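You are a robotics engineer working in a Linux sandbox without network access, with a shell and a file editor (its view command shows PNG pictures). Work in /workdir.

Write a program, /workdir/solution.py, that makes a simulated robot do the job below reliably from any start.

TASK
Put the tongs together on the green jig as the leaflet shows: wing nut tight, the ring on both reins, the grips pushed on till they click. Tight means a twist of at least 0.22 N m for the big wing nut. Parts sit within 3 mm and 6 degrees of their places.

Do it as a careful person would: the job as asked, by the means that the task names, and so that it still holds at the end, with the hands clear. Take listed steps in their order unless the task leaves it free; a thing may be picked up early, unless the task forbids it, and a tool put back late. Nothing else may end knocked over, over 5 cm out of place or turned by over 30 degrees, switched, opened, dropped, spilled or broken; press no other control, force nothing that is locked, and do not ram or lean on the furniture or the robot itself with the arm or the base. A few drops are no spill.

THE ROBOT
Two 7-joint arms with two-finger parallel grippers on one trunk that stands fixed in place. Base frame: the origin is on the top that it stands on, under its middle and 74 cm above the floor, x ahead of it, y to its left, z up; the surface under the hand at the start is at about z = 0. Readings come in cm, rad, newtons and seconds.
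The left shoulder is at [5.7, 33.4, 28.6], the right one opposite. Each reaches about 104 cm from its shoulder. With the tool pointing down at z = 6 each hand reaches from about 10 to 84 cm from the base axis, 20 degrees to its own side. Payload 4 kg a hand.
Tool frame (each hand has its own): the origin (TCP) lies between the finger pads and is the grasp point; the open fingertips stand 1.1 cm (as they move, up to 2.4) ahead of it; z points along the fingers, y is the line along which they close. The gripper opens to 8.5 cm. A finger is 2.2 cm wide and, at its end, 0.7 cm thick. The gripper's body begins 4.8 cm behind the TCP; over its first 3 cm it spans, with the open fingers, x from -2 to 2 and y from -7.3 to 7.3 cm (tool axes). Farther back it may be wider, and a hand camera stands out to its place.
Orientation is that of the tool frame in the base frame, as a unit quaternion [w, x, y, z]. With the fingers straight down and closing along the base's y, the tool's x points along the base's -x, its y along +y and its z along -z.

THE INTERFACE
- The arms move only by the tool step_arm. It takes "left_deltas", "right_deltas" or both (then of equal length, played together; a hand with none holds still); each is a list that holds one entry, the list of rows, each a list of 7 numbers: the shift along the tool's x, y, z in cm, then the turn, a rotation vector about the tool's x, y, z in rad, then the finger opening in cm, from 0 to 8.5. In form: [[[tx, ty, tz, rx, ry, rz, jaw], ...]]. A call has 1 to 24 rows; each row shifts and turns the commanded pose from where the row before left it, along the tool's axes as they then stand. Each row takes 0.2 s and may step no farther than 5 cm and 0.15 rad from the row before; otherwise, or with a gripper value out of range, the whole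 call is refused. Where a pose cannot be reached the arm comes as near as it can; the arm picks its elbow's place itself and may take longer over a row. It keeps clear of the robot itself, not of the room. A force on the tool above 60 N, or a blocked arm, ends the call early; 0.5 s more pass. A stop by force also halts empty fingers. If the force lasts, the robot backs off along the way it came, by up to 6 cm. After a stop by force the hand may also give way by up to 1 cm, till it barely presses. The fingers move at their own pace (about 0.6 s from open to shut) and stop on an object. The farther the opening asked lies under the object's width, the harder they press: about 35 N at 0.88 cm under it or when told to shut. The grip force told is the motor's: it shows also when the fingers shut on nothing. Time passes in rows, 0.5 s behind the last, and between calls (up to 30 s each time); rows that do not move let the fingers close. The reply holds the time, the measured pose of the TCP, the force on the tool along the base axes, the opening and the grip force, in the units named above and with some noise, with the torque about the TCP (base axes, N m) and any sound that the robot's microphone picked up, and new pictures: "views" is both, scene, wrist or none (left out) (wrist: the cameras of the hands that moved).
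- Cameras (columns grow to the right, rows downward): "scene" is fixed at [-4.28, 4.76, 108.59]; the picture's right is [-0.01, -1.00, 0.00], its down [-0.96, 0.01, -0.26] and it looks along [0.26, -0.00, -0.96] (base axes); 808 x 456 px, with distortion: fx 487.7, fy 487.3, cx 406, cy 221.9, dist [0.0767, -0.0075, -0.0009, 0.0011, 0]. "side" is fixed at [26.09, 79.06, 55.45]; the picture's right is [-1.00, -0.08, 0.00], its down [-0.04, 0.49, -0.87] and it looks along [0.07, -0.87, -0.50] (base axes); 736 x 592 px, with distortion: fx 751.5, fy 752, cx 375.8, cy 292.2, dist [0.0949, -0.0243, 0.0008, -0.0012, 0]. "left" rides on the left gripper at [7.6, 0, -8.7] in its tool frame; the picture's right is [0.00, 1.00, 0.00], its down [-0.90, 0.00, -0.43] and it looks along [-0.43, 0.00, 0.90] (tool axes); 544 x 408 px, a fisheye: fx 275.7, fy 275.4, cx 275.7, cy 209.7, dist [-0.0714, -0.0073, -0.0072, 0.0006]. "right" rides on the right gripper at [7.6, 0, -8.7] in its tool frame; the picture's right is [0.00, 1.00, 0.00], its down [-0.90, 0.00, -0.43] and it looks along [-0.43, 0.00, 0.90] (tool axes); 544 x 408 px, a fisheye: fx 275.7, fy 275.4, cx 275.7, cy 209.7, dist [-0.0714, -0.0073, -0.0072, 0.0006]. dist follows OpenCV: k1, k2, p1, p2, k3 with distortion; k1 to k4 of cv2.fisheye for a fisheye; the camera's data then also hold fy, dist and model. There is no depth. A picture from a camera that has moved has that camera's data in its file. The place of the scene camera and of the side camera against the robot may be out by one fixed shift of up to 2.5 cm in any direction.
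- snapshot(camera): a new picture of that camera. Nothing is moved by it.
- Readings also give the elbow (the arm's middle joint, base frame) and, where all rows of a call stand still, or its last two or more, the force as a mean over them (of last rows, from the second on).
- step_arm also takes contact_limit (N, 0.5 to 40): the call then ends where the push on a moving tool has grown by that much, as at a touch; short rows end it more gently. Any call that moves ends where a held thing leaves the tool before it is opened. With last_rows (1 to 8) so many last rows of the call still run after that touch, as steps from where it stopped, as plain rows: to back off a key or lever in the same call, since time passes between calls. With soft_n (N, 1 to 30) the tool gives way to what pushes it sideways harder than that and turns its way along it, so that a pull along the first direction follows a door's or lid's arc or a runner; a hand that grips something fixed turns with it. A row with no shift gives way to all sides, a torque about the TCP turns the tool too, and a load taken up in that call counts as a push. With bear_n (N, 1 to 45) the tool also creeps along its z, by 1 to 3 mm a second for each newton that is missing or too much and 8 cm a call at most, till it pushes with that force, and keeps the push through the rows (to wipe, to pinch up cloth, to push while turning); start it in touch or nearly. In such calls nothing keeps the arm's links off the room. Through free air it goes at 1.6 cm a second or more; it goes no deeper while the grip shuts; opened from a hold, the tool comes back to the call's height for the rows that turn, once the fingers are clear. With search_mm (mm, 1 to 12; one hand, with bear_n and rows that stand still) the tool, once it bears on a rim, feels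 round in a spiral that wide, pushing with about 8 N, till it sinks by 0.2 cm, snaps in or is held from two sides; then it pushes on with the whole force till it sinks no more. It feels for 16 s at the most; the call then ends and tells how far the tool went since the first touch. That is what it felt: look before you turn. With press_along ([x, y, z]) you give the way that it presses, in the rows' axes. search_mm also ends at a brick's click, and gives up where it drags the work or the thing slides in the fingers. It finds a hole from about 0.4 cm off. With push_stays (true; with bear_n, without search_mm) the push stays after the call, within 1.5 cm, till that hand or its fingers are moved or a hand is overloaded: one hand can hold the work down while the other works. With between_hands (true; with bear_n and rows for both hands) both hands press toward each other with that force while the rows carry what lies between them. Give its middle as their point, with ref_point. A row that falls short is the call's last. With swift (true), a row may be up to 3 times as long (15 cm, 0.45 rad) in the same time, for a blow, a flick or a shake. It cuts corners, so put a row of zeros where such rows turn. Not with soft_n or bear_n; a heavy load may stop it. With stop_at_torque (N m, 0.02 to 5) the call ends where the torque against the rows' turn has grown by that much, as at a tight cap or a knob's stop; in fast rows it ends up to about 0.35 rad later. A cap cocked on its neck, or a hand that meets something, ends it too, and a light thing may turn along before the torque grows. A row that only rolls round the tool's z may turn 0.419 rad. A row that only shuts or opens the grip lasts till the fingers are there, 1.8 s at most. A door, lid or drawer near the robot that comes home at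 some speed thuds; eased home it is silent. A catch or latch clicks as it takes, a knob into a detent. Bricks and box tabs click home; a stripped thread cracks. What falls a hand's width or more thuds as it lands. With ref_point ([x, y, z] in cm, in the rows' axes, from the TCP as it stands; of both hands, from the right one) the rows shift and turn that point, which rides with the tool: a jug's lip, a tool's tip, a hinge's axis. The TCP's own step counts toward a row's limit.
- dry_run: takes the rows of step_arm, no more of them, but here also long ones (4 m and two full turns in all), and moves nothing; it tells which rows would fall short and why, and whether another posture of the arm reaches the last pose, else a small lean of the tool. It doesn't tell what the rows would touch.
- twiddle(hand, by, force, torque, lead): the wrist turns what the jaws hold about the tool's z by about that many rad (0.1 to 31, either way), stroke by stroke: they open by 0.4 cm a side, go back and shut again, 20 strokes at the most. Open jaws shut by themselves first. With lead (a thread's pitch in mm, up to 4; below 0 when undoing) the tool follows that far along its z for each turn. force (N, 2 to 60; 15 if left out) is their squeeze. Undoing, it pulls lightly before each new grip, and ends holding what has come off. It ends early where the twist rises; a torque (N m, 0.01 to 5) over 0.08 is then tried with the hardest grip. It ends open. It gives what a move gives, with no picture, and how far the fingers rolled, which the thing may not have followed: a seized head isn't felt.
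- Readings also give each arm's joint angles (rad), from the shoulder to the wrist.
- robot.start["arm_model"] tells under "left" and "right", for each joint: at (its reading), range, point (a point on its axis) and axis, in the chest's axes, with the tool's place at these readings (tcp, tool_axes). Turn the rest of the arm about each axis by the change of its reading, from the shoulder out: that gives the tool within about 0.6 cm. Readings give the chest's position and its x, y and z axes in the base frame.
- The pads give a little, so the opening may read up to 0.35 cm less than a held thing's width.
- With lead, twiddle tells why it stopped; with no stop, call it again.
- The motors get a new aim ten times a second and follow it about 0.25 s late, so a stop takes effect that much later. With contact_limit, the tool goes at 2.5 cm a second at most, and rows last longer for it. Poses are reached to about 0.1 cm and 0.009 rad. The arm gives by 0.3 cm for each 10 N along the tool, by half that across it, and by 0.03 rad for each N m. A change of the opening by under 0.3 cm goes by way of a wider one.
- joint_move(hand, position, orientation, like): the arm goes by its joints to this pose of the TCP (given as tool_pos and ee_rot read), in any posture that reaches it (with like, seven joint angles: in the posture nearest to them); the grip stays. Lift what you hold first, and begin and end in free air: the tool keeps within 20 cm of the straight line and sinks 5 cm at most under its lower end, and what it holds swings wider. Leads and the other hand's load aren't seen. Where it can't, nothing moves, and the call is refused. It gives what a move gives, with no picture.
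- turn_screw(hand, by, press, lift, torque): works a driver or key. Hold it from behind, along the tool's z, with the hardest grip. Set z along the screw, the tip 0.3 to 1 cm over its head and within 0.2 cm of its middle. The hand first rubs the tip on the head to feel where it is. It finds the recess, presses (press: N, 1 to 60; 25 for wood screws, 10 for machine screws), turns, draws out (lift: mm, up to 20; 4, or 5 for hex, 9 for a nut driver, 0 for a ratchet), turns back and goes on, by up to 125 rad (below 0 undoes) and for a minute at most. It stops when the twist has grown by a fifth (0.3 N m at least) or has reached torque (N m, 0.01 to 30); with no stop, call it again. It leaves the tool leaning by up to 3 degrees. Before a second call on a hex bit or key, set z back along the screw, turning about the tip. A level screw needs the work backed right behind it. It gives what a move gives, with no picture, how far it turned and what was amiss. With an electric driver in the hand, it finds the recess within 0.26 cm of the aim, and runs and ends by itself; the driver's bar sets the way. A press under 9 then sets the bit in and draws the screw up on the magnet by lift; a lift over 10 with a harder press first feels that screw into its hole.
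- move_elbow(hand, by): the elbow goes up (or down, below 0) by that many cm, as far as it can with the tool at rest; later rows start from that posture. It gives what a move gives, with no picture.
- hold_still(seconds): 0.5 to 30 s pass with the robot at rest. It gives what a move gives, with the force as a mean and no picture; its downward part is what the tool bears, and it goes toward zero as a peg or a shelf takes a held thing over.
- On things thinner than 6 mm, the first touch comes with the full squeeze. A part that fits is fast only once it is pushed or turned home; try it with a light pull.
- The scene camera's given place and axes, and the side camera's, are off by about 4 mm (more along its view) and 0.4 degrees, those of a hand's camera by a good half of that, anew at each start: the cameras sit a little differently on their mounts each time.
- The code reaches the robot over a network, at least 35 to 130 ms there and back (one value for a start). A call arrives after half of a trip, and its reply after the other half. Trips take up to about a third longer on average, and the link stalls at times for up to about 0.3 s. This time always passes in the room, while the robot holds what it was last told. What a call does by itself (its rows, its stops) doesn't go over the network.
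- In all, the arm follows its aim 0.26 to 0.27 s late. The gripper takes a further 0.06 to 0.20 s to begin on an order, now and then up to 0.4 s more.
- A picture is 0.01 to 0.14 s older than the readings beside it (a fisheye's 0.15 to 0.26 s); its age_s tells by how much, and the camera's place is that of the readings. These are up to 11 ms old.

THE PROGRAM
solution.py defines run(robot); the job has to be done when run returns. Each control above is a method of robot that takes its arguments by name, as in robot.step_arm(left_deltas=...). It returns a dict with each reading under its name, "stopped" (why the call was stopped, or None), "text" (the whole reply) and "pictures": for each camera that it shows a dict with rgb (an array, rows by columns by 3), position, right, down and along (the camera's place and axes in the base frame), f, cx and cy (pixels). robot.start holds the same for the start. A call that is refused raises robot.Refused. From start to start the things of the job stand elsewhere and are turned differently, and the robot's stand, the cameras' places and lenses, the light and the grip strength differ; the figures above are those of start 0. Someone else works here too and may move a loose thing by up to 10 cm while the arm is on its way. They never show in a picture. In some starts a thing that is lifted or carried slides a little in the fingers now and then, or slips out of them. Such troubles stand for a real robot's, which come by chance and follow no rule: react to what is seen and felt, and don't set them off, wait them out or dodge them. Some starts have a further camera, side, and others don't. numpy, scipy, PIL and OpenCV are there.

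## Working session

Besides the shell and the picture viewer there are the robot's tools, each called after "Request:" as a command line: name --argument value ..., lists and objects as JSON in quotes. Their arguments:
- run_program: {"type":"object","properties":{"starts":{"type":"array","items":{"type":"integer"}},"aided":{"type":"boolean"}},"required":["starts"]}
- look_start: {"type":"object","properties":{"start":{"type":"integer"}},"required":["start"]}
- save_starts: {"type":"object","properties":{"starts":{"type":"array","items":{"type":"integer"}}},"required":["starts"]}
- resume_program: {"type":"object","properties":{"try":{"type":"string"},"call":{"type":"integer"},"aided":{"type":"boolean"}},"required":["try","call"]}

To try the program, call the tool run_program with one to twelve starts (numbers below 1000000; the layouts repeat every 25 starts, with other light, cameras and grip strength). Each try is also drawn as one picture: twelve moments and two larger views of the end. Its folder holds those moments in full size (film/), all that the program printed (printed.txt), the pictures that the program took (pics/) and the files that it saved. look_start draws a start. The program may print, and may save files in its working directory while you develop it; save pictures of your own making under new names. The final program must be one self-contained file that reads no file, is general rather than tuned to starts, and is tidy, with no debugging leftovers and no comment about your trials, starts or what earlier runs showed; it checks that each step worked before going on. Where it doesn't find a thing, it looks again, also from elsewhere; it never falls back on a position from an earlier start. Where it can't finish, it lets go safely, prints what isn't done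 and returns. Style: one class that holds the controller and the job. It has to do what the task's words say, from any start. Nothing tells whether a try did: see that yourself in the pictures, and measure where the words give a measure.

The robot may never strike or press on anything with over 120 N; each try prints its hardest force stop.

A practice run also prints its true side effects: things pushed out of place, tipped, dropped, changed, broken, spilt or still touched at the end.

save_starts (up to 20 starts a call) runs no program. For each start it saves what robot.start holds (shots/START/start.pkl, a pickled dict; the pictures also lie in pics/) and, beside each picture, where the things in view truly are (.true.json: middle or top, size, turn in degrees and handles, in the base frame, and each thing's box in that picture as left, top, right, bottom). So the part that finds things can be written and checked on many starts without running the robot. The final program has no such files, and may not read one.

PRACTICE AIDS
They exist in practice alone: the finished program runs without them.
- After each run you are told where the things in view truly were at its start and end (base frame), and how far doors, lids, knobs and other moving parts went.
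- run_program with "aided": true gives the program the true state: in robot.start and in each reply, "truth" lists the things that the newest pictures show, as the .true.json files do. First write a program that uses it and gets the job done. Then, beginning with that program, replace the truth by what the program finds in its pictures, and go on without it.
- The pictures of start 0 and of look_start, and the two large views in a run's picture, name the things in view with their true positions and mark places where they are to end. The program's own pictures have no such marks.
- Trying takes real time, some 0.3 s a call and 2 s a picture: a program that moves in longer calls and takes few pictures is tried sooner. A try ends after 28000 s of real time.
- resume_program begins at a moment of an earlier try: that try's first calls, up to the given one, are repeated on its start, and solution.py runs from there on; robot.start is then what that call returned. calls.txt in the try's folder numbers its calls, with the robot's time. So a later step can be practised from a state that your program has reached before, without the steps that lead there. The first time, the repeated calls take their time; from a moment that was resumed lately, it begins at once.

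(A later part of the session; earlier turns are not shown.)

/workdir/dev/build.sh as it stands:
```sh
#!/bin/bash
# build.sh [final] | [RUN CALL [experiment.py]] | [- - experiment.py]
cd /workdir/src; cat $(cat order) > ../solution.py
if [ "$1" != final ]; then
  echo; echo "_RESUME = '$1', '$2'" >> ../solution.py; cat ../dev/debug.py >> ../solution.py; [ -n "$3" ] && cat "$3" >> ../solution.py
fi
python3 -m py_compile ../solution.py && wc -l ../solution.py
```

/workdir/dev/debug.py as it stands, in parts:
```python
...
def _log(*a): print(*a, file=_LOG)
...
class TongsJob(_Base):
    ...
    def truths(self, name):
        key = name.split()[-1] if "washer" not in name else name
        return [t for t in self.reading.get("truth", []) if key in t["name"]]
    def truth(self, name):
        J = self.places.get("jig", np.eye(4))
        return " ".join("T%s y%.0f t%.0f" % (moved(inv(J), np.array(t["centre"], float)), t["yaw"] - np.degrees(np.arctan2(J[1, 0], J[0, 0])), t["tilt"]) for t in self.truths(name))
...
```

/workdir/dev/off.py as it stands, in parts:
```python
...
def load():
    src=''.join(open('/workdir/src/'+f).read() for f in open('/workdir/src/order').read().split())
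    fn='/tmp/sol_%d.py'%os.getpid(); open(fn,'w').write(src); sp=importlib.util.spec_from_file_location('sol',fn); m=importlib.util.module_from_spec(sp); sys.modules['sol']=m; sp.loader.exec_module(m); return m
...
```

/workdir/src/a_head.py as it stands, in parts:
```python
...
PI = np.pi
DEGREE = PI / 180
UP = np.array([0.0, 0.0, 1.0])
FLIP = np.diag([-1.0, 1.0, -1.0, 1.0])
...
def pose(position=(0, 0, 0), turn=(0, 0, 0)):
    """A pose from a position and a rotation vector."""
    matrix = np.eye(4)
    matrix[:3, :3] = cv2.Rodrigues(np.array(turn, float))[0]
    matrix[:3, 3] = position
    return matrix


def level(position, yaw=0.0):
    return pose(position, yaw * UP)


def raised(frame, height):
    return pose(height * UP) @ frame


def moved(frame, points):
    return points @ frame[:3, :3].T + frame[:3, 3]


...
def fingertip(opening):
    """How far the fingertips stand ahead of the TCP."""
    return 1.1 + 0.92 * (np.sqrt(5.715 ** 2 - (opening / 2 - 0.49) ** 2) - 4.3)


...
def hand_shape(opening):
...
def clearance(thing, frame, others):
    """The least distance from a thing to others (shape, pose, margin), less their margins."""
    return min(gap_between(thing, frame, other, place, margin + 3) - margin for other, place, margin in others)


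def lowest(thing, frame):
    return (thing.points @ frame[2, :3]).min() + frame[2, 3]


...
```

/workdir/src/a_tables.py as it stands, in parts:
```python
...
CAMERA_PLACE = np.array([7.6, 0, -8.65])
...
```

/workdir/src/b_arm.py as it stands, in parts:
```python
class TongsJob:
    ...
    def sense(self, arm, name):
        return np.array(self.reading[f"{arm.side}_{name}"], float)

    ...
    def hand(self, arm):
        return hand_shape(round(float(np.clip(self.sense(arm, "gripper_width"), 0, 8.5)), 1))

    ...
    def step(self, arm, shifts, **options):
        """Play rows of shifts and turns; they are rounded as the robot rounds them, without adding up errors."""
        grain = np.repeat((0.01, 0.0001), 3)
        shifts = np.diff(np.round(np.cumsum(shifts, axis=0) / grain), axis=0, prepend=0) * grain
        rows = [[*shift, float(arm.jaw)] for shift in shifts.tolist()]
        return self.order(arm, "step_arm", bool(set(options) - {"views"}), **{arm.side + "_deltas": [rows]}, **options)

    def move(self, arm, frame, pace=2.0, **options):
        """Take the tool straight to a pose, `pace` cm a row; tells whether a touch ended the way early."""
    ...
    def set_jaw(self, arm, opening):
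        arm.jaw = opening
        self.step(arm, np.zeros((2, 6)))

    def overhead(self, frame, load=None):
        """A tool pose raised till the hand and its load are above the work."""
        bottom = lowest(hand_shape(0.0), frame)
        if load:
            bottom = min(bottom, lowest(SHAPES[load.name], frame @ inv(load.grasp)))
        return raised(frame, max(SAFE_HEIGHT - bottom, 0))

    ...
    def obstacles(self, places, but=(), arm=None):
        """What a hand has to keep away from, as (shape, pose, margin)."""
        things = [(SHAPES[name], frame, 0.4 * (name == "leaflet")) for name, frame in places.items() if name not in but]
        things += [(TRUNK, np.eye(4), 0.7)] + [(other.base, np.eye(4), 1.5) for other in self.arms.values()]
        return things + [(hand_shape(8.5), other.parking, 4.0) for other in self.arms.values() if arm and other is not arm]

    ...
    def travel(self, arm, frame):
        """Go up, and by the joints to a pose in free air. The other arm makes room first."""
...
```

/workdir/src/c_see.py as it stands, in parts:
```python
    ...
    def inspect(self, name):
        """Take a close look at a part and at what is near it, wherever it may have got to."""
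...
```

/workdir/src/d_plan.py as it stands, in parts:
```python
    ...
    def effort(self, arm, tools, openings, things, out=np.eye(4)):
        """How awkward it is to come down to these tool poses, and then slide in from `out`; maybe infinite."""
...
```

View /tmp/a.png

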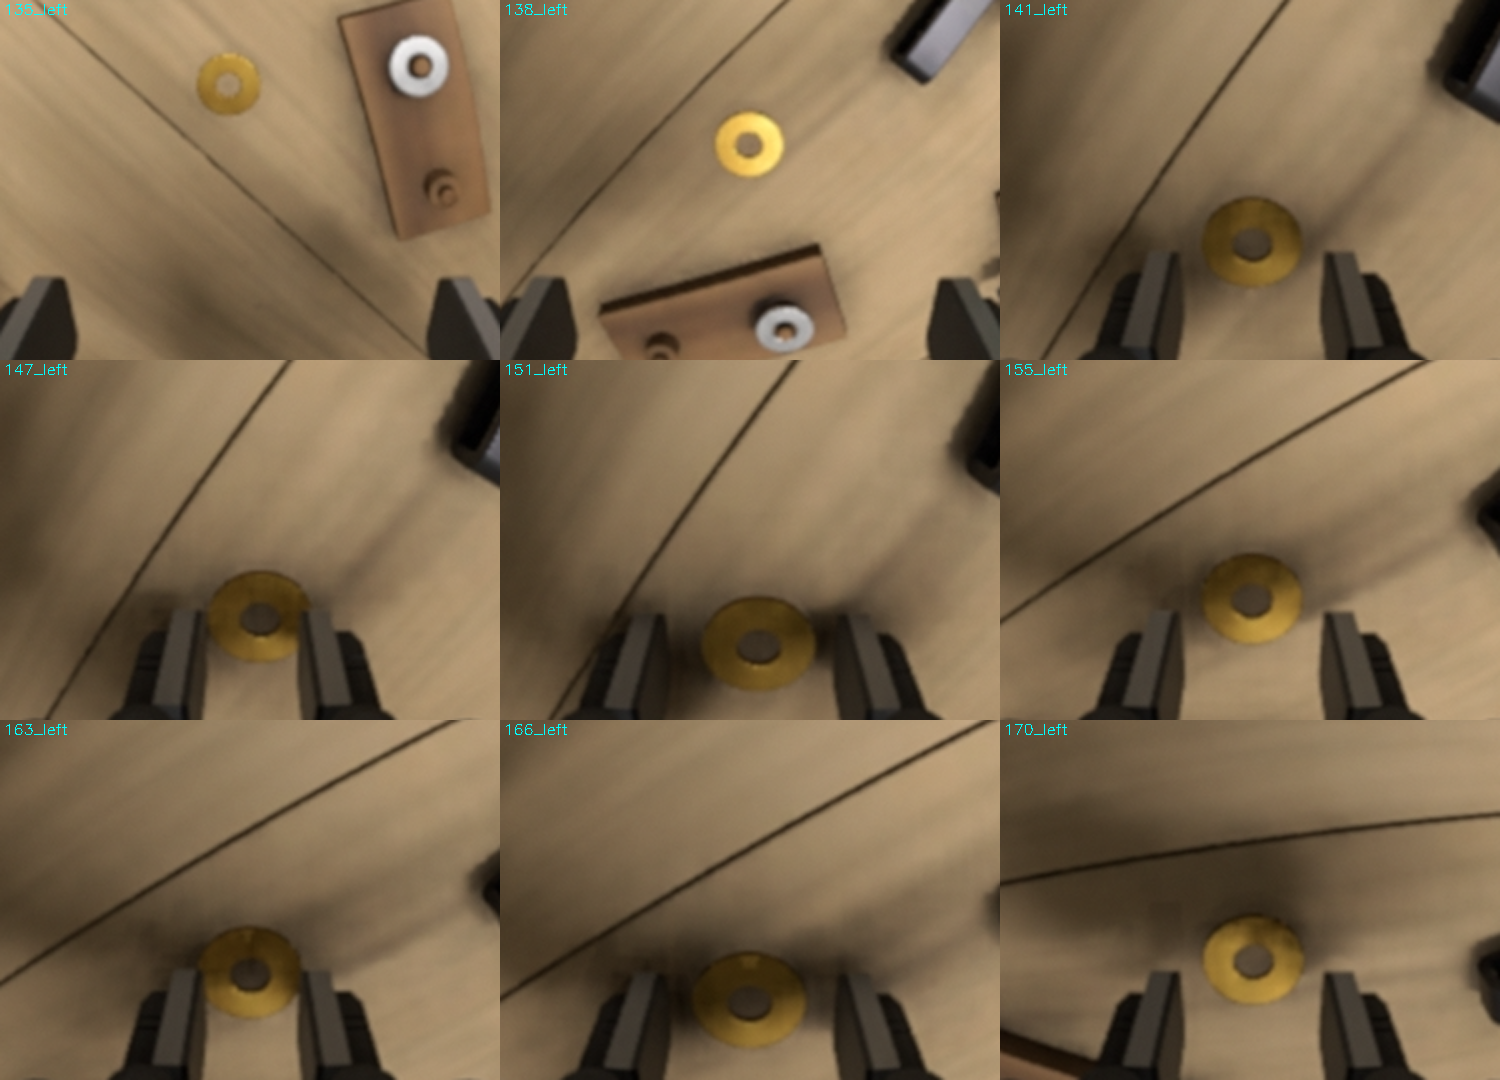

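```bash
cd /workdir; awk '/TRIAL/{print} /cont=2.5/{p=1} p{print} /cont=30/{p=0}' runs/046_start52/log.txt | cut -c1-135
```

```text
TRIAL 3.4 0 2.3 0
   #114 l step5 cont=2.5 [-19.37 4.59 2.30|-0.1 -0.1 -145.2] e [ 0.01 -0.01  0.25] F [-1.1  0.5  1.3] Tz -0.01 w 3.37 g0  the force on 
   #115 l step2  [-19.40 4.60 2.55|-0.1 0.1 -145.0] e [0.01 0.03 0.25] F [0.1 0.5 5.6] Tz -0.05 w 2.3 g0  
   #116 l step6 cont=30 [-19.40 4.62 3.83|-0.1 0.1 -145.0] e [ 0.02  0.   -0.22] F [ 0.4  1.  -0.2] Tz 0.0 w 2.3 g0  
TRIAL 3.4 0 2.3 0.08
   #127 l step5 cont=2.5 [-19.34 4.35 2.31|0.1 0.0 -121.1] e [-0.01  0.03  0.26] F [0.3 0.1 0.5] Tz 0.02 w 3.38 g0  the force on the to
   #128 l step1  [-19.35 4.35 2.43|0.1 0.0 -121.1] e [0.   0.01 0.04] F [-0.9 -0.1 -0.2] Tz 0.02 w 3.38 g0  
   #129 l step2  [-19.31 4.39 2.60|0.1 0.1 -121.1] e [ 0.04 -0.03  0.21] F [ 0.6 -0.9  4.9] Tz -0.01 w 2.29 g0  
   #130 l step5 cont=30 [-19.32 4.32 3.85|0.1 0.0 -121.1] e [-0.07  0.01 -0.25] F [ 0.   0.  -0.2] Tz -0.03 w 2.29 g0  
TRIAL 3.4 3 2.3 0
   #141 l step5 cont=2.5 [-19.31 4.43 2.32|0.1 -0.1 -98.3] e [ 0.01 -0.03  0.27] F [ 0.  -0.2  0. ] Tz -0.04 w 3.37 g0  the force on th
   #142 l step2 bear=3 [-19.31 4.43 2.32|0.0 0.0 -98.3] e [0. 0. 0.] F [-0.3  0.5  6. ] Tz -0.02 w 3.37 g0  
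   #143 l step2 bear=3 [-19.31 4.45 2.59|-0.0 0.2 -98.3] e [0.02 0.   0.27] F [-0.1 -0.2  3. ] Tz 0.02 w 2.21 g0  
   #144 l step6 cont=30 [-19.30 4.39 2.72|-0.0 0.1 -98.3] e [-0.06 -0.01 -1.37] F [ 0.1 -1.   0.1] Tz -0.01 w 2.28 g0  the held thing l
TRIAL 3.4 8 2.3 0
   #155 l step5 cont=2.5 [-19.23 4.29 2.33|-0.1 -0.1 -143.6] e [-0.02  0.    0.28] F [-0.6  0.1  0.3] Tz 0.0 w 3.37 g0  the force on th
   #156 l step2 bear=8 [-19.24 4.31 2.32|-0.1 -0.1 -143.6] e [ 0.02  0.01 -0.01] F [-2.4  0.9 10.4] Tz 0.0 w 3.46 g2  
   #157 l step2 bear=8 [-19.21 4.37 2.58|-0.2 0.1 -143.6] e [ 0.06 -0.03  0.26] F [-0.2  0.7  9. ] Tz 0.01 w 2.23 g3  
   #158 l step5 cont=30 [-19.24 4.37 2.60|-0.2 0.1 -143.6] e [ 0.    0.03 -1.48] F [-0.6  0.4  0. ] Tz 0.0 w 2.66 g0  the held thing le
TRIAL 3.4 8 1.4 0
   #169 l step5 cont=2.5 [-19.25 4.40 2.33|0.0 0.0 -118.2] e [ 0.03 -0.    0.28] F [0.  0.3 0.8] Tz -0.03 w 3.37 g0  the force on the t
   #170 l step2 bear=8 [-19.25 4.40 2.32|0.0 0.0 -118.2] e [ 0.    0.   -0.01] F [-1.7  1.1  9.3] Tz 0.0 w 3.37 g1  
   #171 l step2 bear=8 [-19.13 4.45 2.63|0.0 0.0 -118.3] e [ 0.05 -0.12  0.31] F [ 0.7 -0.5  7.6] Tz 0.02 w 1.28 g2  
   #172 l step6 cont=30 [-19.13 4.49 2.65|0.1 -0.2 -118.3] e [ 0.04  0.   -1.48] F [1.3 0.  0.1] Tz 0.0 w 1.45 g0  the held thing left 
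TRIAL 3.4 15 1.4 0
   #183 l step5 cont=2.5 [-19.48 4.51 2.33|0.1 -0.2 -96.4] e [0.01 0.01 0.28] F [0.  0.4 0.5] Tz -0.02 w 3.45 g0  the force on the tool
   #184 l step2 bear=15 [-19.40 4.50 2.29|-0.0 0.1 -96.5] e [-0.01 -0.08 -0.04] F [-3.6 -0.3 18.2] Tz 0.01 w 3.49 g2  
   #185 l step2 bear=15 [-19.44 4.61 2.60|-0.0 0.5 -96.6] e [0.11 0.04 0.31] F [-2.1  0.3 15.3] Tz -0.04 w 1.24 g4  
   #186 l step5 cont=30 [-19.46 4.57 2.62|-0.0 0.1 -96.5] e [-0.04  0.02 -1.48] F [-0.5 -0.7  1.3] Tz 0.0 w 1.42 g0  the held thing lef
TRIAL 3.4 0 2.0 0
   #197 l step5 cont=2.5 [-19.26 4.48 2.30|-0.1 -0.0 -141.7] e [ 0.   -0.01  0.25] F [1.  0.4 0.1] Tz 0.0 w 3.46 g0  the force on the t
   #198 l step2  [-19.24 4.51 2.60|0.1 -0.1 -141.8] e [ 0.03 -0.02  0.3 ] F [-0.6  0.1  7.9] Tz -0.01 w 1.99 g2  
   #199 l step5 cont=30 [-19.24 4.54 3.80|0.2 -0.2 -141.8] e [ 0.03  0.   -0.3 ] F [ 0.6 -0.8  0.4] Tz 0.01 w 1.98 g0  
TRIAL 3.4 5 2.0 0
   #210 l step5 cont=2.5 [-19.27 4.38 2.32|0.2 0.1 -117.1] e [0.03 0.03 0.27] F [ 0.6 -0.5  0.8] Tz 0.0 w 3.43 g0  the force on the too
   #211 l step2 bear=5 [-19.26 4.37 2.31|0.1 0.0 -117.0] e [-0.01 -0.01 -0.01] F [-0.9 -0.3  5. ] Tz 0.04 w 3.43 g0  
   #212 l step2 bear=5 [-19.18 4.43 2.60|-0.1 0.2 -117.3] e [ 0.06 -0.08  0.29] F [ 0.3 -0.5  5.1] Tz 0.02 w 1.68 g1  
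   #213 l step6 cont=30 [-19.25 4.35 3.90|0.0 0.0 -117.1] e [-0.08  0.07 -0.2 ] F [ 0.1 -0.1 -0.5] Tz -0.01 w 2.04 g0  
TRIAL 3.4 0 2.45 0
   #224 l step5 cont=2.5 [-19.30 4.32 2.31|0.1 0.0 -95.4] e [-0.01  0.04  0.26] F [ 0.5 -0.3  0. ] Tz 0.0 w 3.45 g0  the force on the t
   #225 l step2  [-19.27 4.33 2.48|0.0 0.0 -95.4] e [ 0.01 -0.03  0.17] F [-0.8  0.5  5.1] Tz 0.0 w 2.45 g1  
   #226 l step6 cont=30 [-19.24 4.31 3.78|0.0 0.0 -95.4] e [-0.02 -0.03 -0.2 ] F [-0.2 -0.3 -0.7] Tz -0.01 w 2.45 g0  
TRIAL 4.1 5 2.3 0
   #237 l step5 cont=2.5 [-19.22 4.37 2.23|-0.2 0.1 -141.4] e [ 0.06 -0.01  0.18] F [-0.1  0.6  0.5] Tz -0.01 w 4.11 g0  the force on t
   #238 l step2 bear=5 [-19.23 4.38 2.22|0.0 0.0 -141.4] e [ 0.01  0.01 -0.01] F [-0.9  0.5  8.1] Tz 0.02 w 4.14 g1  
   #239 l step2 bear=5 [-19.17 4.39 2.55|-0.1 0.2 -141.4] e [ 0.01 -0.06  0.33] F [ 1.1 -0.4  6.1] Tz 0.01 w 2.33 g2  
   #240 l step6 cont=30 [-19.25 4.34 3.84|-0.0 0.1 -141.4] e [-0.05  0.08 -0.21] F [-0.2  0.9  0. ] Tz 0.0 w 2.25 g0  
TRIAL 3.4 0 1.4 0
   #251 l step5 cont=2.5 [-19.19 4.34 2.31|0.1 0.0 -118.2] e [ 0.01 -0.08  0.26] F [-0.8 -0.9  0.3] Tz 0.04 w 3.36 g0  the force on the
   #252 l step2  [-19.19 4.40 2.61|0.1 0.1 -118.2] e [0.06 0.   0.3 ] F [0.6 0.1 8.9] Tz -0.01 w 1.38 g0  
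   #253 l step5 cont=30 [-19.30 4.28 3.84|0.1 0.0 -118.2] e [-0.12  0.11 -0.27] F [ 0.4 -0.9 -0.8] Tz 0.0 w 1.38 g0  
TRIAL 3.4 3 2.3 0
   #264 l step5 cont=2.5 [-19.35 4.29 2.35|0.2 0.0 -95.8] e [0.   0.04 0.3 ] F [-0.6 -0.6 -0.1] Tz -0.04 w 3.34 g0  the force on the to
   #265 l step2 bear=3 [-19.34 4.30 2.34|0.0 0.0 -95.8] e [ 0.01 -0.01 -0.01] F [-0.5  0.5  5.5] Tz 0.01 w 3.39 g0  
   #266 l step2 bear=3 [-19.31 4.33 2.59|-0.2 0.2 -95.8] e [ 0.03 -0.03  0.25] F [0.2 1.3 4. ] Tz -0.02 w 2.25 g1  
   #267 l step5 cont=30 [-19.33 4.27 3.95|-0.2 0.1 -95.8] e [-0.06  0.02 -0.14] F [ 1.2 -0.3  0.1] Tz 0.01 w 2.2 g0  
TRIAL 3.4 0 2.3 0
   #278 l step5 cont=2.5 [-19.25 4.30 2.33|-0.2 -0.1 -141.6] e [ 0.01 -0.02  0.28] F [ 0.3 -0.1  1. ] Tz -0.01 w 3.43 g0  the force on 
   #279 l step2  [-19.27 4.34 2.55|-0.2 0.1 -141.1] e [0.04 0.02 0.22] F [0.2 0.7 6. ] Tz -0.01 w 2.35 g0  
   #280 l step5 cont=30 [-19.30 4.31 3.81|-0.3 0.0 -141.1] e [-0.03  0.03 -0.24] F [ 0.5  0.1 -0.1] Tz 0.03 w 2.3 g0  
```

```bash
cd /workdir; grep -l "washer has left\|half has left" runs/0[0-4]*/log.txt runs/0[0-4]*/printed.txt 2>/dev/null | grep -v "045_"; for f in $(grep -l "washer has left\|half has left" runs/0[0-4]*/log.txt | grep -v "045_"); do echo == $f; grep -B14 -m1 "washer has left\|half has left" $f | cut -c1-230; done
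```

```text
runs/036_start1/log.txt
== runs/036_start1/log.txt
   #76 l step2  [-32.07 -2.91 6.36|0.0 0.0 180.0] e [-0.02 -0.04  0.11] F [ 0.  -0.8 -0.2] Tz 0.0 w 4.08 g0  
  fit v26 brass washer [-32.08 -2.91 2.20|0.0 0.0 90.4] d [-0.01 -0.03 0.00|0.0 0.0 0.2] q0.68 s0.64 c0.75 seen0.88 T[-32.16  -2.8    2.3 ] y-22 t0
   #77 l step1  [-32.07 -2.91 6.24|0.0 0.0 180.0] e [-0.01 -0.01 -0.01] F [ 0.  -0.4 -0.5] Tz 0.01 w 4.08 g0  
   #78 l step6 cont=5 [-32.07 -2.75 4.21|0.2 -0.0 -179.5] e [ 0.15 -0.01 -0.04] F [ 0.9 -0.2 -0.3] Tz 0.0 w 4.08 g0  
   #79 l step2  [-32.07 -2.76 4.21|0.2 -0.0 -179.5] e [ 0.14 -0.01 -0.04] F [ 0.3 -0.7 -0.9] Tz 0.01 w 2.79 g44  
   #80 l step2  [-32.07 -2.76 4.21|0.2 -0.0 -179.5] e [ 0.14 -0.01 -0.04] F [0.  0.1 1. ] Tz -0.04 w 2.79 g43  
  fit v27 brass washer [-32.10 -2.81 2.20|0.0 0.0 90.4] d [0.09 0.02 0.00|0.0 0.0 -0.0] q0.71 s0.71 c0.73 seen0.81 T[-32.16  -2.8    2.3 ] y-22 t2
   #81 l step4  [-32.09 -2.91 5.69|0.2 -0.0 -179.5] e [-0.01  0.01 -0.06] F [ 0.1  0.8 -0.8] Tz -0.04 w 2.79 g43 held [-32.12 -2.96 3.68|0.0 0.0 90.4] 
   #82 l step5  [-32.07 -2.88 12.45|0.2 -0.0 -179.5] e [ 0.02 -0.01  0.07] F [-0.6  0.2  0. ] Tz 0.02 w 2.79 g44 held [-32.10 -2.93 10.44|0.0 0.0 90.4] 
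   #83 l step2  [-32.07 -2.87 12.44|0.2 -0.0 -179.4] e [ 0.03 -0.01  0.06] F [-0.9 -0.3 -0.3] Tz -0.01 w 2.79 g44 held [-32.10 -2.92 10.43|0.0 -0.0 90.4] 
  HOLD v28 brass washer [-0.03 0.05 2.01|180.0 0.2 -89.9] SAME q [0.73 0.76] first [0.01 0.04 -0.05|7.5 -0.0 -0.1] T (array([-0.09,  0.02,  1.84]), 2)
   #84 l join  [0.08 -0.02 12.37|0.0 -0.1 89.9] e [ 0.01 -0.03 -0.01] F [0.4 0.3 0.1] Tz -0.04 w 2.79 g44 held [0.04 0.01 10.36|0.1 -0.2 -0.2] 
   #86 l step2  [-30.14 -1.51 12.56|-0.0 0.2 173.8] e [ 0.01 -0.02  0.  ] F [ 0.7  0.2 -0.5] Tz 0.0 w 3.25 g0  
   #86 l join  [-30.14 -1.51 12.56|-0.0 0.2 173.8] e [ 1.25 -1.93  0.18] F [ 0.7  0.2 -0.5] Tz 0.0 w 3.25 g0  
SETBACK the brass washer has left the fingers
```

```bash
cd /workdir; for f in runs/03[7-9]*/log.txt runs/04[0-4]*/log.txt; do n=$(grep -c "left the fingers" $f); [ $n -gt 0 ] && echo "$f: $(grep -h "PICK\|left the fingers" $f | sed -e 's/ PICK \([a-z]*\) .*/\1/' -e 's/SETBACK.*/!/' | tr '\n' ' ')"; done; grep -n "STEP\|PICK\|SETBACK" runs/036_start1/log.txt | cut -c1-120 | head -30; grep -c . runs/036_start1/solution.py 2>/dev/null; ls runs/036_start1 | head -20 | tr '\n' ' '
```

```text
runs/037_start7/log.txt: wing bolt lower brass upper steel wing ! 
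runs/039_start5/log.txt: bolt ! bolt bolt lower brass upper steel wing ! wing wing ! wing wing wing ! wing ring first second 
runs/039_start8/log.txt: bolt lower brass upper steel wing ! wing ! wing ring ring first second 
runs/040_start1/log.txt: wing bolt lower brass upper steel wing ring ! ring first second 
runs/040_start7/log.txt: wing bolt ! bolt bolt lower brass upper steel wing ring first second ! second 
runs/043_start58/log.txt: bolt lower brass upper steel wing ring ring ring first ! first second ! second 
runs/044_start29/log.txt: wing bolt lower brass upper steel wing ring ring first ! first second 
runs/044_start34/log.txt: bolt lower brass upper steel wing ring ring ! ring ! ring ring ring ring ! ring first second 
runs/044_start35/log.txt: bolt ! bolt bolt lower brass upper steel wing ring ! ring first second 
runs/044_start37/log.txt: wing bolt lower brass upper steel wing ring first ! first second 
runs/044_start39/log.txt: ring bolt lower brass upper steel wing ring ! ring first second 
47:STEP bolt 0 28
56: PICK bolt left cost 0.1 open 2.5 grasp [0.00 0.00 3.80|0.0 0.0 -0.0] goal [-17.99 0.84 0.00|0.0 0.0 107.2]
78:STEP lower half 0 48
89: PICK lower half right cost 0.5 open 2.7 grasp [4.30 -1.56 1.50|0.0 0.0 -16.0] goal [0.52 -22.88 2.58|0.0 0.0 18.3]
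111:STEP brass washer 0 69
122: PICK brass washer left cost 0.2 open 4.1 grasp [0.00 0.00 2.05|0.0 0.0 90.0] goal [-32.11 -2.89 2.20|0.0 0.0 90.1]
139:SETBACK the brass washer has left the fingers
150:STEP upper half 0 93
160: PICK upper half right cost 0.2 open 2.7 grasp [4.30 1.56 1.50|0.0 0.0 16.0] goal [-0.87 -18.73 2.58|0.0 0.0 18.1]
182:STEP steel washer 0 114
196: PICK steel washer left cost 0.1 open 3.8 grasp [-0.00 0.00 2.06|0.0 0.0 -0.0] goal [-26.60 -5.10 2.20|0.0 0.0 88.8]
218:STEP wing nut 0 135
226: PICK wing nut right cost 0.4 open 3.2 grasp [0.00 0.00 2.54|0.0 0.0 180.0] goal [19.80 -3.06 0.00|0.0 0.0 156.7]
248:STEP ring 0 156
257: PICK ring left cost 0.0 open 8.1 grasp [0.00 0.00 1.07|0.0 0.0 -0.0] goal [-10.32 9.62 0.97|0.0 0.0 90.4]
273:SETBACK the ring has left the fingers
285:STEP first grip 0 179
293: PICK first grip right cost 1.6 open 3.7 grasp [0.00 -0.00 1.62|0.0 0.0 180.0] goal [46.56 -11.93 1.10|0.0 0.0 11.1]
315:STEP second grip 0 200
321: PICK second grip right cost 0.1 open 3.7 grasp [0.00 0.00 1.62|0.0 0.0 180.0] goal [37.23 0.19 1.10|0.0 0.0 -13.6]
343:STEP bolt 1 220
344: PICK bolt right cost 0.3 open 2.5 grasp [0.00 0.00 3.80|0.0 0.0 90.0] goal [-18.05 0.86 0.00|0.0 0.0 107.7]
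366:STEP lower half 1 237
367: PICK lower half right cost 0.8 open 2.7 grasp [4.30 -1.56 1.50|0.0 0.0 -16.0] goal [0.46 -22.94 2.58|0.0 0.0 17.9]
389:STEP brass washer 1 254
390: PICK brass washer left cost 0.8 open 4.1 grasp [0.00 0.00 2.05|0.0 0.0 90.0] goal [-23.35 4.19 2.20|0.0 0.0 108.0]
396:SETBACK the brass washer is no longer where it was
411:STEP upper half 1 262
412: PICK upper half left cost 0.3 open 2.7 grasp [4.30 1.56 1.50|0.0 0.0 -164.0] goal [-0.99 -18.53 2.58|0.0 0.0 18.4]
434:STEP steel washer 1 279
1160
calls.txt film film.png log.txt pics printed.txt solution.py start.pkl v001.pkl v002.pkl v003.pkl v004.pkl v005.pkl v006.pkl v007.pkl v008.pkl v009.pkl v010.pkl v011.pkl v012.pkl 
```

```bash
cd /workdir; cat > dev/exp_washer.py <<'EOF'
_B2=TongsJob
class TongsJob(_B2):
    def run(self):
        name="brass washer"
        self.inspect(name)
        plan=self.plan(name,self.places); arm,load=plan.arm,plan.load
        t0=self.places[name]@load.grasp; yaw=np.arctan2(-t0[0,1],t0[1,1])
        self.travel(arm,self.overhead(t0))
        for k,(tilt,aside,roll,bear,asked) in enumerate([(30,0.9,0,0,2.2),(45,0.9,0,0,2.2),(45,0.9,0,8,2.0),(15,0.9,0,5,2.2),(-30,-0.9,0,5,2.2),(-55,-0.9,0,5,2.2),(0,0,0,30,2.3),(0,0,0,42,2.2),(0,0,2,10,2.2),(0,0,5,10,2.2),(5,0.9,0,20,2.2),(45,0.9,0,25,2.0)]):
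            _log("TRIAL",tilt,aside,roll,bear,asked)
            c=self.places[name][:3,3]*(1,1,0)
            tool=level(c,yaw)@FLIP@pose(turn=(0,tilt*DEGREE,0))@pose(turn=(roll*DEGREE,0,0))@pose((aside,0,-fingertip(2.6)))
            tool=raised(tool,-lowest(hand_shape(3.4),tool))
            things=self.obstacles(self.places,(name,))
            _log("  clear",clearance(hand_shape(3.4),tool,things), "cam", moved(tool,CAMERA_PLACE)[2])
            if clearance(hand_shape(3.4),tool,things)<0.2: continue
            arm.jaw=3.4
            self.move(arm,raised(arm.aim,4)); self.move(arm,raised(tool,4)); self.move(arm,raised(tool,0.5),contact_limit=5)
            self.move(arm,raised(tool,-0.6),pace=0.08,contact_limit=2.5)
            if bear:
                down=(-UP@arm.aim[:3,:3]).tolist()
                self.step(arm,np.zeros((3,6)),bear_n=bear,press_along=down)
                arm.jaw=asked; self.step(arm,np.zeros((2,6)),bear_n=bear,press_along=down)
            else: self.set_jaw(arm,asked)
            here=arm.aim=self.tool(arm)
            self.move(arm,raised(here,1.5),pace=0.3,contact_limit=40)
            self.step(arm,np.zeros((6,6)),views="wrist")
            _log("RESULT",tilt,aside,roll,bear,asked,"w",self.sense(arm,"gripper_width"),"g",self.sense(arm,"grip_force"),self.truth(name),"tip %.2f"%(lowest(self.hand(arm),self.tool(arm))))
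            self.move(arm,raised(here,-0.2),pace=0.3,contact_limit=2)
            self.set_jaw(arm,4.1)
            self.step(arm,np.zeros((2,6)),views="wrist")
            t=self.truths(name)
            if t: self.places[name][:2,3]=t[0]["centre"][:2]
EOF
dev/build.sh 045_start52 104 /workdir/dev/exp_washer.py
```

```text
1524 ../solution.py
```

Request:
resume_program --try "045_start52" --call 104 --aided true

```text
start 52: the program crashed; ended at 417 s after 7 calls; force stops 0; side effects: none; picture: runs/047_start52/film.png
truly, at the start (base frame, cm): pivot bolt middle [37.2, 20.5, 2.2], turned 15.0 degrees; grooved tong half middle [16.8, 6.5, 2.6], turned -155.0 degrees; brass washer middle [35.1, 33.2, 2.3], turned -116.0 degrees; grooved tong half middle [22.1, 4.7, 2.6], turned 87.0 degrees; steel washer middle [32.5, 27.8, 2.3], turned -116.0 degrees; rein ring middle [37.7, 13.6, 1.0], turned -170.0 degrees; big wing nut middle [34.9, -22.1, 1.1], turned -93.0 degrees; wooden grip middle [17.1, -38.4, 1.1], turned -60.0 degrees; wooden grip middle [40.1, -34.1, 1.1], turned -76.0 degrees; leaflet middle [62.0, -1.2, 13.3], turned -98.0 degrees; peg board middle [33.8, 30.5, 1.4], turned -116.0 degrees; tong rest middle [20.0, 7.1, 1.1], turned -109.0 degrees
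truly, at the end (base frame, cm): pivot bolt middle [34.5, 4.0, 5.5], turned 4.0 degrees; grooved tong half middle [33.9, -4.1, 5.1], turned -87.0 degrees; brass washer middle [39.0, 23.5, 0.1], turned -139.0 degrees; grooved tong half middle [22.1, 4.7, 2.6], turned 6.0 degrees; steel washer middle [32.5, 27.8, 2.3], turned -116.0 degrees; rein ring middle [37.7, 13.6, 1.0], turned -170.0 degrees; big wing nut middle [34.9, -22.1, 1.1], turned -93.0 degrees; wooden grip middle [17.1, -38.4, 1.1], turned -60.0 degrees; wooden grip middle [40.1, -34.1, 1.1], turned -76.0 degrees; peg board middle [33.8, 30.5, 1.4], turned -116.0 degrees; tong rest middle [20.0, 7.1, 1.1], turned -109.0 degrees; leaflet middle [62.0, -1.2, 13.3], turned -98.0 degrees
Traceback (most recent call last):
  File "solution.py", line 1486, in run
    try: job.run()
         ~~~~~~~^^
  File "solution.py", line 1509, in run
    self.move(arm,raised(arm.aim,4)); self.move(arm,raised(tool,4)); self.move(arm,raised(tool,0.5),contact_limit=5)
                                      ~~~~~~~~~^^^^^^^^^^^^^^^^^^^^
  File "solution.py", line 590, in move
    return self.step(arm, [np.r_[moved(pose(turn=-turn * row / count), shift), turn] / count
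           ~~~~~~~~~^^^^^^^^^^^^^^^^^^^^^^^^^^^^^^^^^^^^^^^^^^^^^^^^^^^^^^^^^^^^^^^^^^^^^^^^
  File "solution.py", line 580, in step
    return self.order(arm, "step_arm", bool(set(options) - {"views"}), **{arm.side + "_deltas": [rows]}, **options)
           ~~~~~~~~~~^^^^^^^^^^^^^^^^^^^^^^^^^^^^^^^^^^^^^^^^^^^^^^^^^^^^^^^^^^^^^^^^^^^^^^^^^^^^^^^^^^^^^^^^^^^^^^
  File "solution.py", line 1410, in order
    try: return super().order(arm, control, yielding, **a)
                ~~~~~~~~~~~~~^^^^^^^^^^^^^^^^^^^^^^^^^^^^^
  File "solution.py", line 572, in order
    raise RuntimeError(f"the {arm.side} hand did not get where it was sent ({stopped})")
RuntimeError: the left hand did not get where it was sent (None)
```

```bash
cd /workdir; grep -v "fit\|spot" runs/047_start52/log.txt | head -12 | cut -c1-200; tail -3 runs/047_start52/calls.txt
```

```text
   #105 l join  [-21.58 5.17 14.66|-0.0 -0.1 135.2] e [ 0.01 -0.02  0.03] F [ 0.2 -0.2 -0.3] Tz 0.03 w 3.35 g0  
   #106 l step2  [-21.57 5.17 14.64|-0.0 -0.1 135.2] e [ 0.01 -0.03  0.01] F [-0.2 -0.7 -0.6] Tz 0.0 w 8.47 g0  
   #107 l join  [-19.38 4.43 12.36|-0.1 -0.0 -135.1] e [ 0.01  0.   -0.02] F [ 0.4 -0.3  0.2] Tz 0.01 w 8.47 g0  
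   #108 l step2  [-19.39 4.44 12.36|-0.1 -0.0 -135.1] e [ 0.02  0.01 -0.02] F [ 1.5 -0.5 -0.3] Tz -0.01 w 8.47 g0  
   #109 l join  [-19.41 4.56 12.37|0.1 0.0 -91.3] e [ 0.01  0.   -0.01] F [ 0.7 -0.1  0.3] Tz -0.01 w 8.47 g0  
TRIAL 30 0.9 0 0 2.2
  clear 1.8603290140212014 cam 13.817912416943406
   #110 l step2  [-19.44 4.61 16.44|0.0 -0.1 -91.5] e [0.06 0.03 0.06] F [ 0.5 -0.4  0.7] Tz -0.01 w 3.38 g0  
   #111 l step5  [-19.43 4.29 9.07|-0.0 22.0 -91.3] e [0.14 0.01 2.54] F [-0.5  1.3  0.2] Tz 0.01 w 3.38 g0  
Traceback (most recent call last):
  File "solution.py", line 1486, in run
    try: job.run()
109 413.2 s joint_move
110 414.8 s step_arm
111 417.2 s step_arm
```

```bash
cd /workdir; python3 - <<'EOF'
s=open('dev/exp_washer.py').read()
a=s.index("            tool=level(c,yaw)"); b=s.index("            self.move(arm,raised(tool,-0.6)")
s=s[:a]+'''            things=self.obstacles(self.places,(name,)); options=[]
            for yaw in np.arange(12)*PI/6+0.1*k:
                tool=level(c,yaw)@FLIP@pose(turn=(0,tilt*DEGREE,0))@pose(turn=(roll*DEGREE,0,0))@pose((aside,0,-fingertip(2.6)))
                tool=raised(tool,-lowest(hand_shape(3.4),tool))
                options.append((self.effort(arm,[tool],(3.4,2.6),things),yaw,tool))
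            cost,yaw,tool=min(options,key=lambda o:o[0]); _log("  cost",cost)
            if cost==np.inf: continue
            self.travel(arm,self.overhead(tool))
            arm.jaw=3.4
            self.move(arm,raised(tool,0.5),contact_limit=5)
'''+s[b:]
s=s.replace("raised(tool,-lowest(hand_shape(3.4),tool))","raised(tool,0.1-lowest(hand_shape(2.6),tool))")
open('dev/exp_washer.py','w').write(s)
EOF
dev/build.sh 045_start52 104 /workdir/dev/exp_washer.py
```

```text
1527 ../solution.py
```

Request:
resume_program --try "045_start52" --call 104 --aided true

```text
start 52: the program ran to its end; ended at 680 s after 134 calls; force stops 0; side effects: none; picture: runs/048_start52/film.png
truly, at the start (base frame, cm): pivot bolt middle [37.2, 20.5, 2.2], turned 15.0 degrees; grooved tong half middle [16.8, 6.5, 2.6], turned -155.0 degrees; brass washer middle [35.1, 33.2, 2.3], turned -116.0 degrees; grooved tong half middle [22.1, 4.7, 2.6], turned 87.0 degrees; steel washer middle [32.5, 27.8, 2.3], turned -116.0 degrees; rein ring middle [37.7, 13.6, 1.0], turned -170.0 degrees; big wing nut middle [34.9, -22.1, 1.1], turned -93.0 degrees; wooden grip middle [17.1, -38.4, 1.1], turned -60.0 degrees; wooden grip middle [40.1, -34.1, 1.1], turned -76.0 degrees; leaflet middle [62.0, -1.2, 13.3], turned -98.0 degrees; peg board middle [33.8, 30.5, 1.4], turned -116.0 degrees; tong rest middle [20.0, 7.1, 1.1], turned -109.0 degrees
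truly, at the end (base frame, cm): pivot bolt middle [34.5, 4.0, 5.5], turned 4.0 degrees; grooved tong half middle [33.9, -4.1, 5.1], turned -87.0 degrees; brass washer middle [39.8, 22.3, 0.1], turned -129.0 degrees; grooved tong half middle [22.1, 4.7, 2.6], turned 6.0 degrees; steel washer middle [32.5, 27.8, 2.3], turned -116.0 degrees; rein ring middle [37.7, 13.6, 1.0], turned -170.0 degrees; big wing nut middle [34.9, -22.1, 1.1], turned -93.0 degrees; wooden grip middle [17.1, -38.4, 1.1], turned -60.0 degrees; wooden grip middle [40.1, -34.1, 1.1], turned -76.0 degrees; peg board middle [33.8, 30.5, 1.4], turned -116.0 degrees; tong rest middle [20.0, 7.1, 1.1], turned -109.0 degrees; leaflet middle [62.0, -1.2, 13.3], turned -98.0 degrees
```

```bash
cd /workdir; awk '/TRIAL|RESULT|cost/{print} /cont=2.5/{p=1} p{print} /cont=40/{p=0}' runs/048_start52/log.txt | cut -c1-135
```

```text
TRIAL 30 0.9 0 0 2.2
  cost 0.0
   #112 l step14 cont=2.5 [-19.72 4.77 2.56|-0.1 30.0 150.1] e [ 0.04 -0.04  0.48] F [0.2 0.1 0. ] Tz -0.01 w 3.41 g0  the force on the
   #113 l step2  [-19.82 4.80 2.81|-0.3 29.9 149.9] e [0.03 0.1  0.25] F [-0.2  0.3  5.9] Tz 0.0 w 2.15 g2  
   #114 l step6 cont=40 [-19.75 4.74 3.14|-0.1 30.0 150.1] e [-0.06 -0.07 -1.17] F [ 0.4 -0.3 -0.6] Tz 0.01 w 2.19 g0  the held thing l
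RESULT 30 0.9 0 0 2.2 w 2.19 g 0.0 T[-19.32   4.49   0.1 ] y-49 t0 tip 0.52
TRIAL 45 0.9 0 0 2.2
  cost 0.125
   #122 l step14 cont=2.5 [-20.41 4.93 2.43|-0.2 45.1 155.4] e [0.02 0.06 0.49] F [-0.1  0.1  0.1] Tz 0.02 w 3.38 g0  the force on the 
   #123 l step2  [-20.35 4.94 2.56|0.0 45.0 155.6] e [ 0.01 -0.06  0.13] F [-0.8  1.1  4.9] Tz -0.02 w 2.34 g5  
   #124 l step6 cont=40 [-20.35 4.98 2.98|0.0 45.0 155.6] e [ 0.04  0.   -1.08] F [-0.1  0.   0.9] Tz -0.01 w 2.51 g0  the held thing l
RESULT 45 0.9 0 0 2.2 w 2.2 g 0.0 T[-19.12   4.39   0.1 ] y-49 t0 tip 0.52
TRIAL 45 0.9 0 8 2.0
  cost 0.125
   #132 l step14 cont=2.5 [-20.11 4.70 2.42|0.1 45.1 161.5] e [-0.02  0.02  0.48] F [-0.3 -0.1  0.6] Tz -0.02 w 3.38 g0  the force on t
   #133 l step3 bear=8 [-20.11 4.70 2.40|0.1 45.3 161.4] e [ 0.    0.   -0.02] F [ 0.6  0.7 10.7] Tz 0.01 w 3.38 g0  
   #134 l step2 bear=8 [-20.22 4.83 2.63|0.1 44.9 161.8] e [0.13 0.11 0.23] F [ 0.5  3.6 10.4] Tz -0.01 w 1.95 g0  
   #135 l step5 cont=40 [-20.18 4.78 2.68|0.1 44.8 161.8] e [-0.05 -0.04 -1.45] F [0.7 0.  0.3] Tz 0.0 w 1.94 g0  the held thing left t
RESULT 45 0.9 0 8 2.0 w 1.94 g 0.0 T[-18.82   4.39   0.1 ] y-44 t0 tip 0.21
TRIAL 15 0.9 0 5 2.2
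  cost 0.0
   #143 l step14 cont=2.5 [-18.71 4.21 2.52|-0.2 14.9 107.1] e [ 0.07 -0.03  0.47] F [ 0.  -0.1  0.1] Tz 0.02 w 3.43 g0  the force on t
   #144 l step3 bear=5 [-18.72 4.21 2.51|-0.1 14.9 107.1] e [ 0.    0.01 -0.01] F [-2.1 -1.3  4.8] Tz -0.01 w 3.43 g0  
   #145 l step2 bear=5 [-18.72 4.26 2.62|0.2 15.0 107.1] e [0.05 0.   0.11] F [0.5 0.5 5.5] Tz 0.01 w 2.6 g17  
   #146 l step5 cont=40 [-18.72 4.32 2.80|0.2 15.0 107.1] e [ 0.06  0.   -1.32] F [-0.1  1.1  0.7] Tz -0.02 w 2.11 g0  the held thing l
RESULT 15 0.9 0 5 2.2 w 2.21 g 0.1 T[-19.02   4.29   0.1 ] y-42 t0 tip 0.22
TRIAL -30 -0.9 0 5 2.2
  cost 0.0
   #154 l step14 cont=2.5 [-18.82 4.06 2.56|0.2 -30.1 142.8] e [0.01 0.02 0.48] F [-1.2  0.4  0.3] Tz -0.04 w 3.39 g0  the force on the
   #155 l step3 bear=5 [-18.82 4.07 2.55|0.2 -30.2 142.7] e [ 0.01  0.   -0.01] F [-1.   0.3  5.3] Tz 0.0 w 3.39 g0  
   #156 l step2 bear=5 [-18.77 4.07 2.61|-0.1 -30.3 143.0] e [ 0.   -0.05  0.06] F [-0.6 -0.5  5.8] Tz 0.01 w 2.62 g15  
   #157 l step5 cont=40 [-18.81 4.08 3.92|-0.2 -30.2 143.0] e [ 0.01  0.04 -0.19] F [ 0.7  0.5 -0.1] Tz -0.02 w 2.62 g16  
RESULT -30 -0.9 0 5 2.2 w 2.62 g 15.7 T[-19.12   4.29   1.4 ] y-42 t0 tip 1.32
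TRIAL -55 -0.9 0 5 2.2
  cost 0.0
   #165 l step14 cont=2.5 [-19.75 5.62 3.35|-0.1 -54.9 -61.3] e [-0.01  0.06  0.07] F [0.1 0.1 0.5] Tz -0.02 w 3.39 g0  
   #166 l step3 bear=5 [-19.72 5.61 2.72|-0.2 -55.0 -61.3] e [-0.02  0.03 -0.56] F [ 0.2 -0.1 -0.4] Tz 0.03 w 3.39 g0  
   #167 l step2 bear=5 [-19.73 5.58 2.52|-0.2 -55.0 -61.3] e [-0.03  0.01 -0.2 ] F [0.  0.4 0.3] Tz 0.02 w 2.21 g0  
   #168 l step6 cont=40 [-19.76 5.63 4.09|-0.1 -54.9 -61.3] e [0.05 0.03 0.07] F [-0.4  0.8 -0.6] Tz 0.02 w 2.21 g0  
RESULT -55 -0.9 0 5 2.2 w 2.21 g 0.1 T[-19.02   4.39   0.1 ] y-41 t0 tip 0.31
TRIAL 0 0 0 30 2.3
  cost 0.0
   #176 l step14 cont=2.5 [-18.99 4.40 2.33|0.0 0.0 124.5] e [ 0.01 -0.03  0.48] F [0.1 0.2 1.2] Tz 0.04 w 3.39 g0  the force on the to
   #177 l step3 bear=30 [-18.94 4.43 2.29|0.2 -0.1 124.5] e [ 0.03 -0.05 -0.04] F [-5.7  0.2 31.6] Tz 0.09 w 3.6 g5  
   #178 l step2 bear=30 [-18.92 4.61 2.51|0.0 -0.3 124.3] e [ 0.18 -0.02  0.22] F [-3.   0.3 28.3] Tz 0.02 w 2.41 g4  
   #179 l step5 cont=40 [-18.92 4.61 2.59|-0.2 -0.5 124.2] e [ 0.    0.   -1.42] F [-0.1  0.7  3.7] Tz -0.01 w 2.19 g0  the held thing 
RESULT 0 0 0 30 2.3 w 2.19 g 0.0 T[-18.92   4.49   0.1 ] y-42 t0 tip 0.20
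TRIAL 0 0 0 42 2.2
  cost 0.0
   #187 l step14 cont=2.5 [-18.95 4.57 2.34|0.1 -0.1 130.3] e [-0.02  0.03  0.49] F [0.2 0.6 0.4] Tz -0.05 w 3.45 g0  the force on the 
   #188 l step3 bear=42 [-18.90 4.62 2.30|0.3 -0.1 130.3] e [ 0.05 -0.05 -0.04] F [-6.5  0.8 41.3] Tz 0.04 w 3.57 g9  
   #189 l step2 bear=42 [-18.78 4.74 2.53|-0.2 -0.5 130.0] e [ 0.12 -0.12  0.23] F [-5.   1.3 42.6] Tz 0.04 w 2.31 g7  
   #190 l step5 cont=40 [-18.74 4.86 2.61|0.1 -0.1 129.9] e [ 0.12 -0.04 -1.42] F [1.3 0.4 0.2] Tz -0.02 w 2.14 g0  the held thing left
RESULT 0 0 0 42 2.2 w 2.14 g 0.0 T[-18.72   4.69   0.1 ] y-42 t0 tip 0.24
TRIAL 0 0 2 10 2.2
  cost 0.0
   #198 l step14 cont=2.5 [-18.88 4.58 2.40|-2.3 -0.0 135.8] e [-0.05  0.    0.48] F [-0.1 -0.2  0. ] Tz -0.01 w 3.38 g0  the force on 
   #199 l step3 bear=10 [-18.84 4.61 2.37|-1.8 -0.1 135.9] e [ 0.03 -0.04 -0.03] F [-1.5  0.3 10.6] Tz 0.0 w 3.41 g2  
   #200 l step2 bear=10 [-18.93 4.65 2.51|-2.3 0.1 135.8] e [0.04 0.09 0.14] F [-2.8  1.2 10.9] Tz -0.01 w 2.32 g8  
   #201 l step6 cont=40 [-18.93 4.64 2.56|-2.3 0.1 135.8] e [-0.01  0.   -1.45] F [ 0.6 -0.2 -0.3] Tz 0.01 w 2.55 g1  the held thing le
RESULT 0 0 2 10 2.2 w 2.22 g 0.1 T[-18.72   4.89   0.1 ] y-44 t0 tip 0.11
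TRIAL 0 0 5 10 2.2
  cost 0.0
   #209 l step14 cont=2.5 [-18.90 4.76 2.50|-5.0 -0.0 141.8] e [0.03 0.05 0.49] F [0.4 0.2 0.2] Tz -0.03 w 3.44 g0  the force on the to
   #210 l step3 bear=10 [-18.88 4.78 2.48|-4.8 0.0 141.8] e [ 0.02 -0.02 -0.02] F [-1.4  1.1 11.1] Tz 0.01 w 3.49 g1  
   #211 l step2 bear=10 [-19.11 4.42 2.51|-4.0 -0.1 141.9] e [-0.36  0.23  0.03] F [-4.6  4.4 10.1] Tz -0.01 w 2.3 g3  
   #212 l step5 cont=40 [-18.82 4.70 3.76|-5.0 -0.0 141.4] e [ 0.28 -0.29 -0.25] F [-0.6  0.3  0.2] Tz 0.01 w 2.2 g0  
RESULT 0 0 5 10 2.2 w 2.2 g 0.0 T[-18.62   4.99   0.1 ] y-41 t0 tip 1.24
TRIAL 5 0.9 0 20 2.2
  cost 0.0
   #220 l step14 cont=2.5 [-17.92 4.71 2.39|-0.0 5.0 147.5] e [-0.01 -0.02  0.45] F [0.1 0.2 1.8] Tz -0.01 w 3.45 g0  the force on the 
   #221 l step3 bear=20 [-17.92 4.76 2.36|0.0 4.6 147.3] e [ 0.05  0.   -0.03] F [-4.1 -0.4 21.4] Tz 0.05 w 3.57 g6  
   #222 l step2 bear=20 [-17.84 4.95 2.62|-0.2 4.4 147.2] e [ 0.19 -0.08  0.26] F [-2.7 -1.7 21.5] Tz 0.02 w 2.09 g6  
   #223 l step6 cont=40 [-17.99 4.67 2.74|-0.1 5.0 147.2] e [-0.28  0.15 -1.38] F [-0.5 -0.6 -0.8] Tz 0.01 w 2.15 g0  the held thing le
RESULT 5 0.9 0 20 2.2 w 2.15 g 0.1 T[-18.42   5.19   0.1 ] y-39 t0 tip 0.31
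TRIAL 45 0.9 0 25 2.0
  cost 0.125
   #231 l step14 cont=2.5 [-19.34 5.77 2.39|-0.0 45.0 153.0] e [0.02 0.01 0.45] F [-0.3 -0.5  0. ] Tz 0.01 w 3.34 g0  the force on the 
   #232 l step3 bear=25 [-19.35 5.81 2.37|-0.1 45.4 152.8] e [ 0.04  0.01 -0.02] F [-0.4  1.9 23.7] Tz -0.01 w 3.4 g2  
   #233 l step2 bear=25 [-19.35 5.89 2.45|0.0 45.5 153.1] e [0.08 0.   0.08] F [-0.4  1.6 24.6] Tz -0.1 w 2.64 g34  
   #234 l step6 cont=40 [-19.31 5.74 2.91|-0.3 44.9 152.8] e [-0.15 -0.04 -1.04] F [ 1.4 -1.1 -0.4] Tz 0.03 w 2.58 g22  
RESULT 45 0.9 0 25 2.0 w 2.58 g 22.2 T[-18.32   5.19   0.5 ] y-39 t3 tip 0.46
```

```bash
cd /workdir; python3 - <<'EOF'
s=open('dev/exp_washer.py').read()
a=s.index("enumerate([")+10; b=s.index("):\n            _log(\"TRIAL\"")
s=s[:a]+"[(t,a,0,b,w) for t,a,b,w in [(45,1.3,5,2.2),(45,1.3,10,2.2),(45,1.3,10,1.4),(45,1.3,0,2.2),(45,1.6,10,2.2),(45,1.1,10,2.2),(52,1.35,5,2.2),(52,1.35,10,1.4),(52,1.35,0,2.2),(52,1.7,10,2.2),(30,1.25,10,2.2),(30,1.25,5,2.2),(30,1.25,10,1.4),(-30,-1.25,10,2.2),(-30,-1.25,5,2.2),(45,1.3,5,2.2),(45,1.3,10,2.2),(45,1.3,10,1.4),(45,1.3,15,2.0),(52,1.35,10,2.2)]]"+s[b:]
s=s.replace("self.move(arm,raised(here,1.5),pace=0.3,contact_limit=40)","self.move(arm,raised(here,1.5),pace=0.3,contact_limit=40); self.move(arm,raised(here,4),pace=1.5,contact_limit=39)")
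open('dev/exp_washer.py','w').write(s)
EOF
dev/build.sh 045_start52 104 /workdir/dev/exp_washer.py
```

```text
1527 ../solution.py
```

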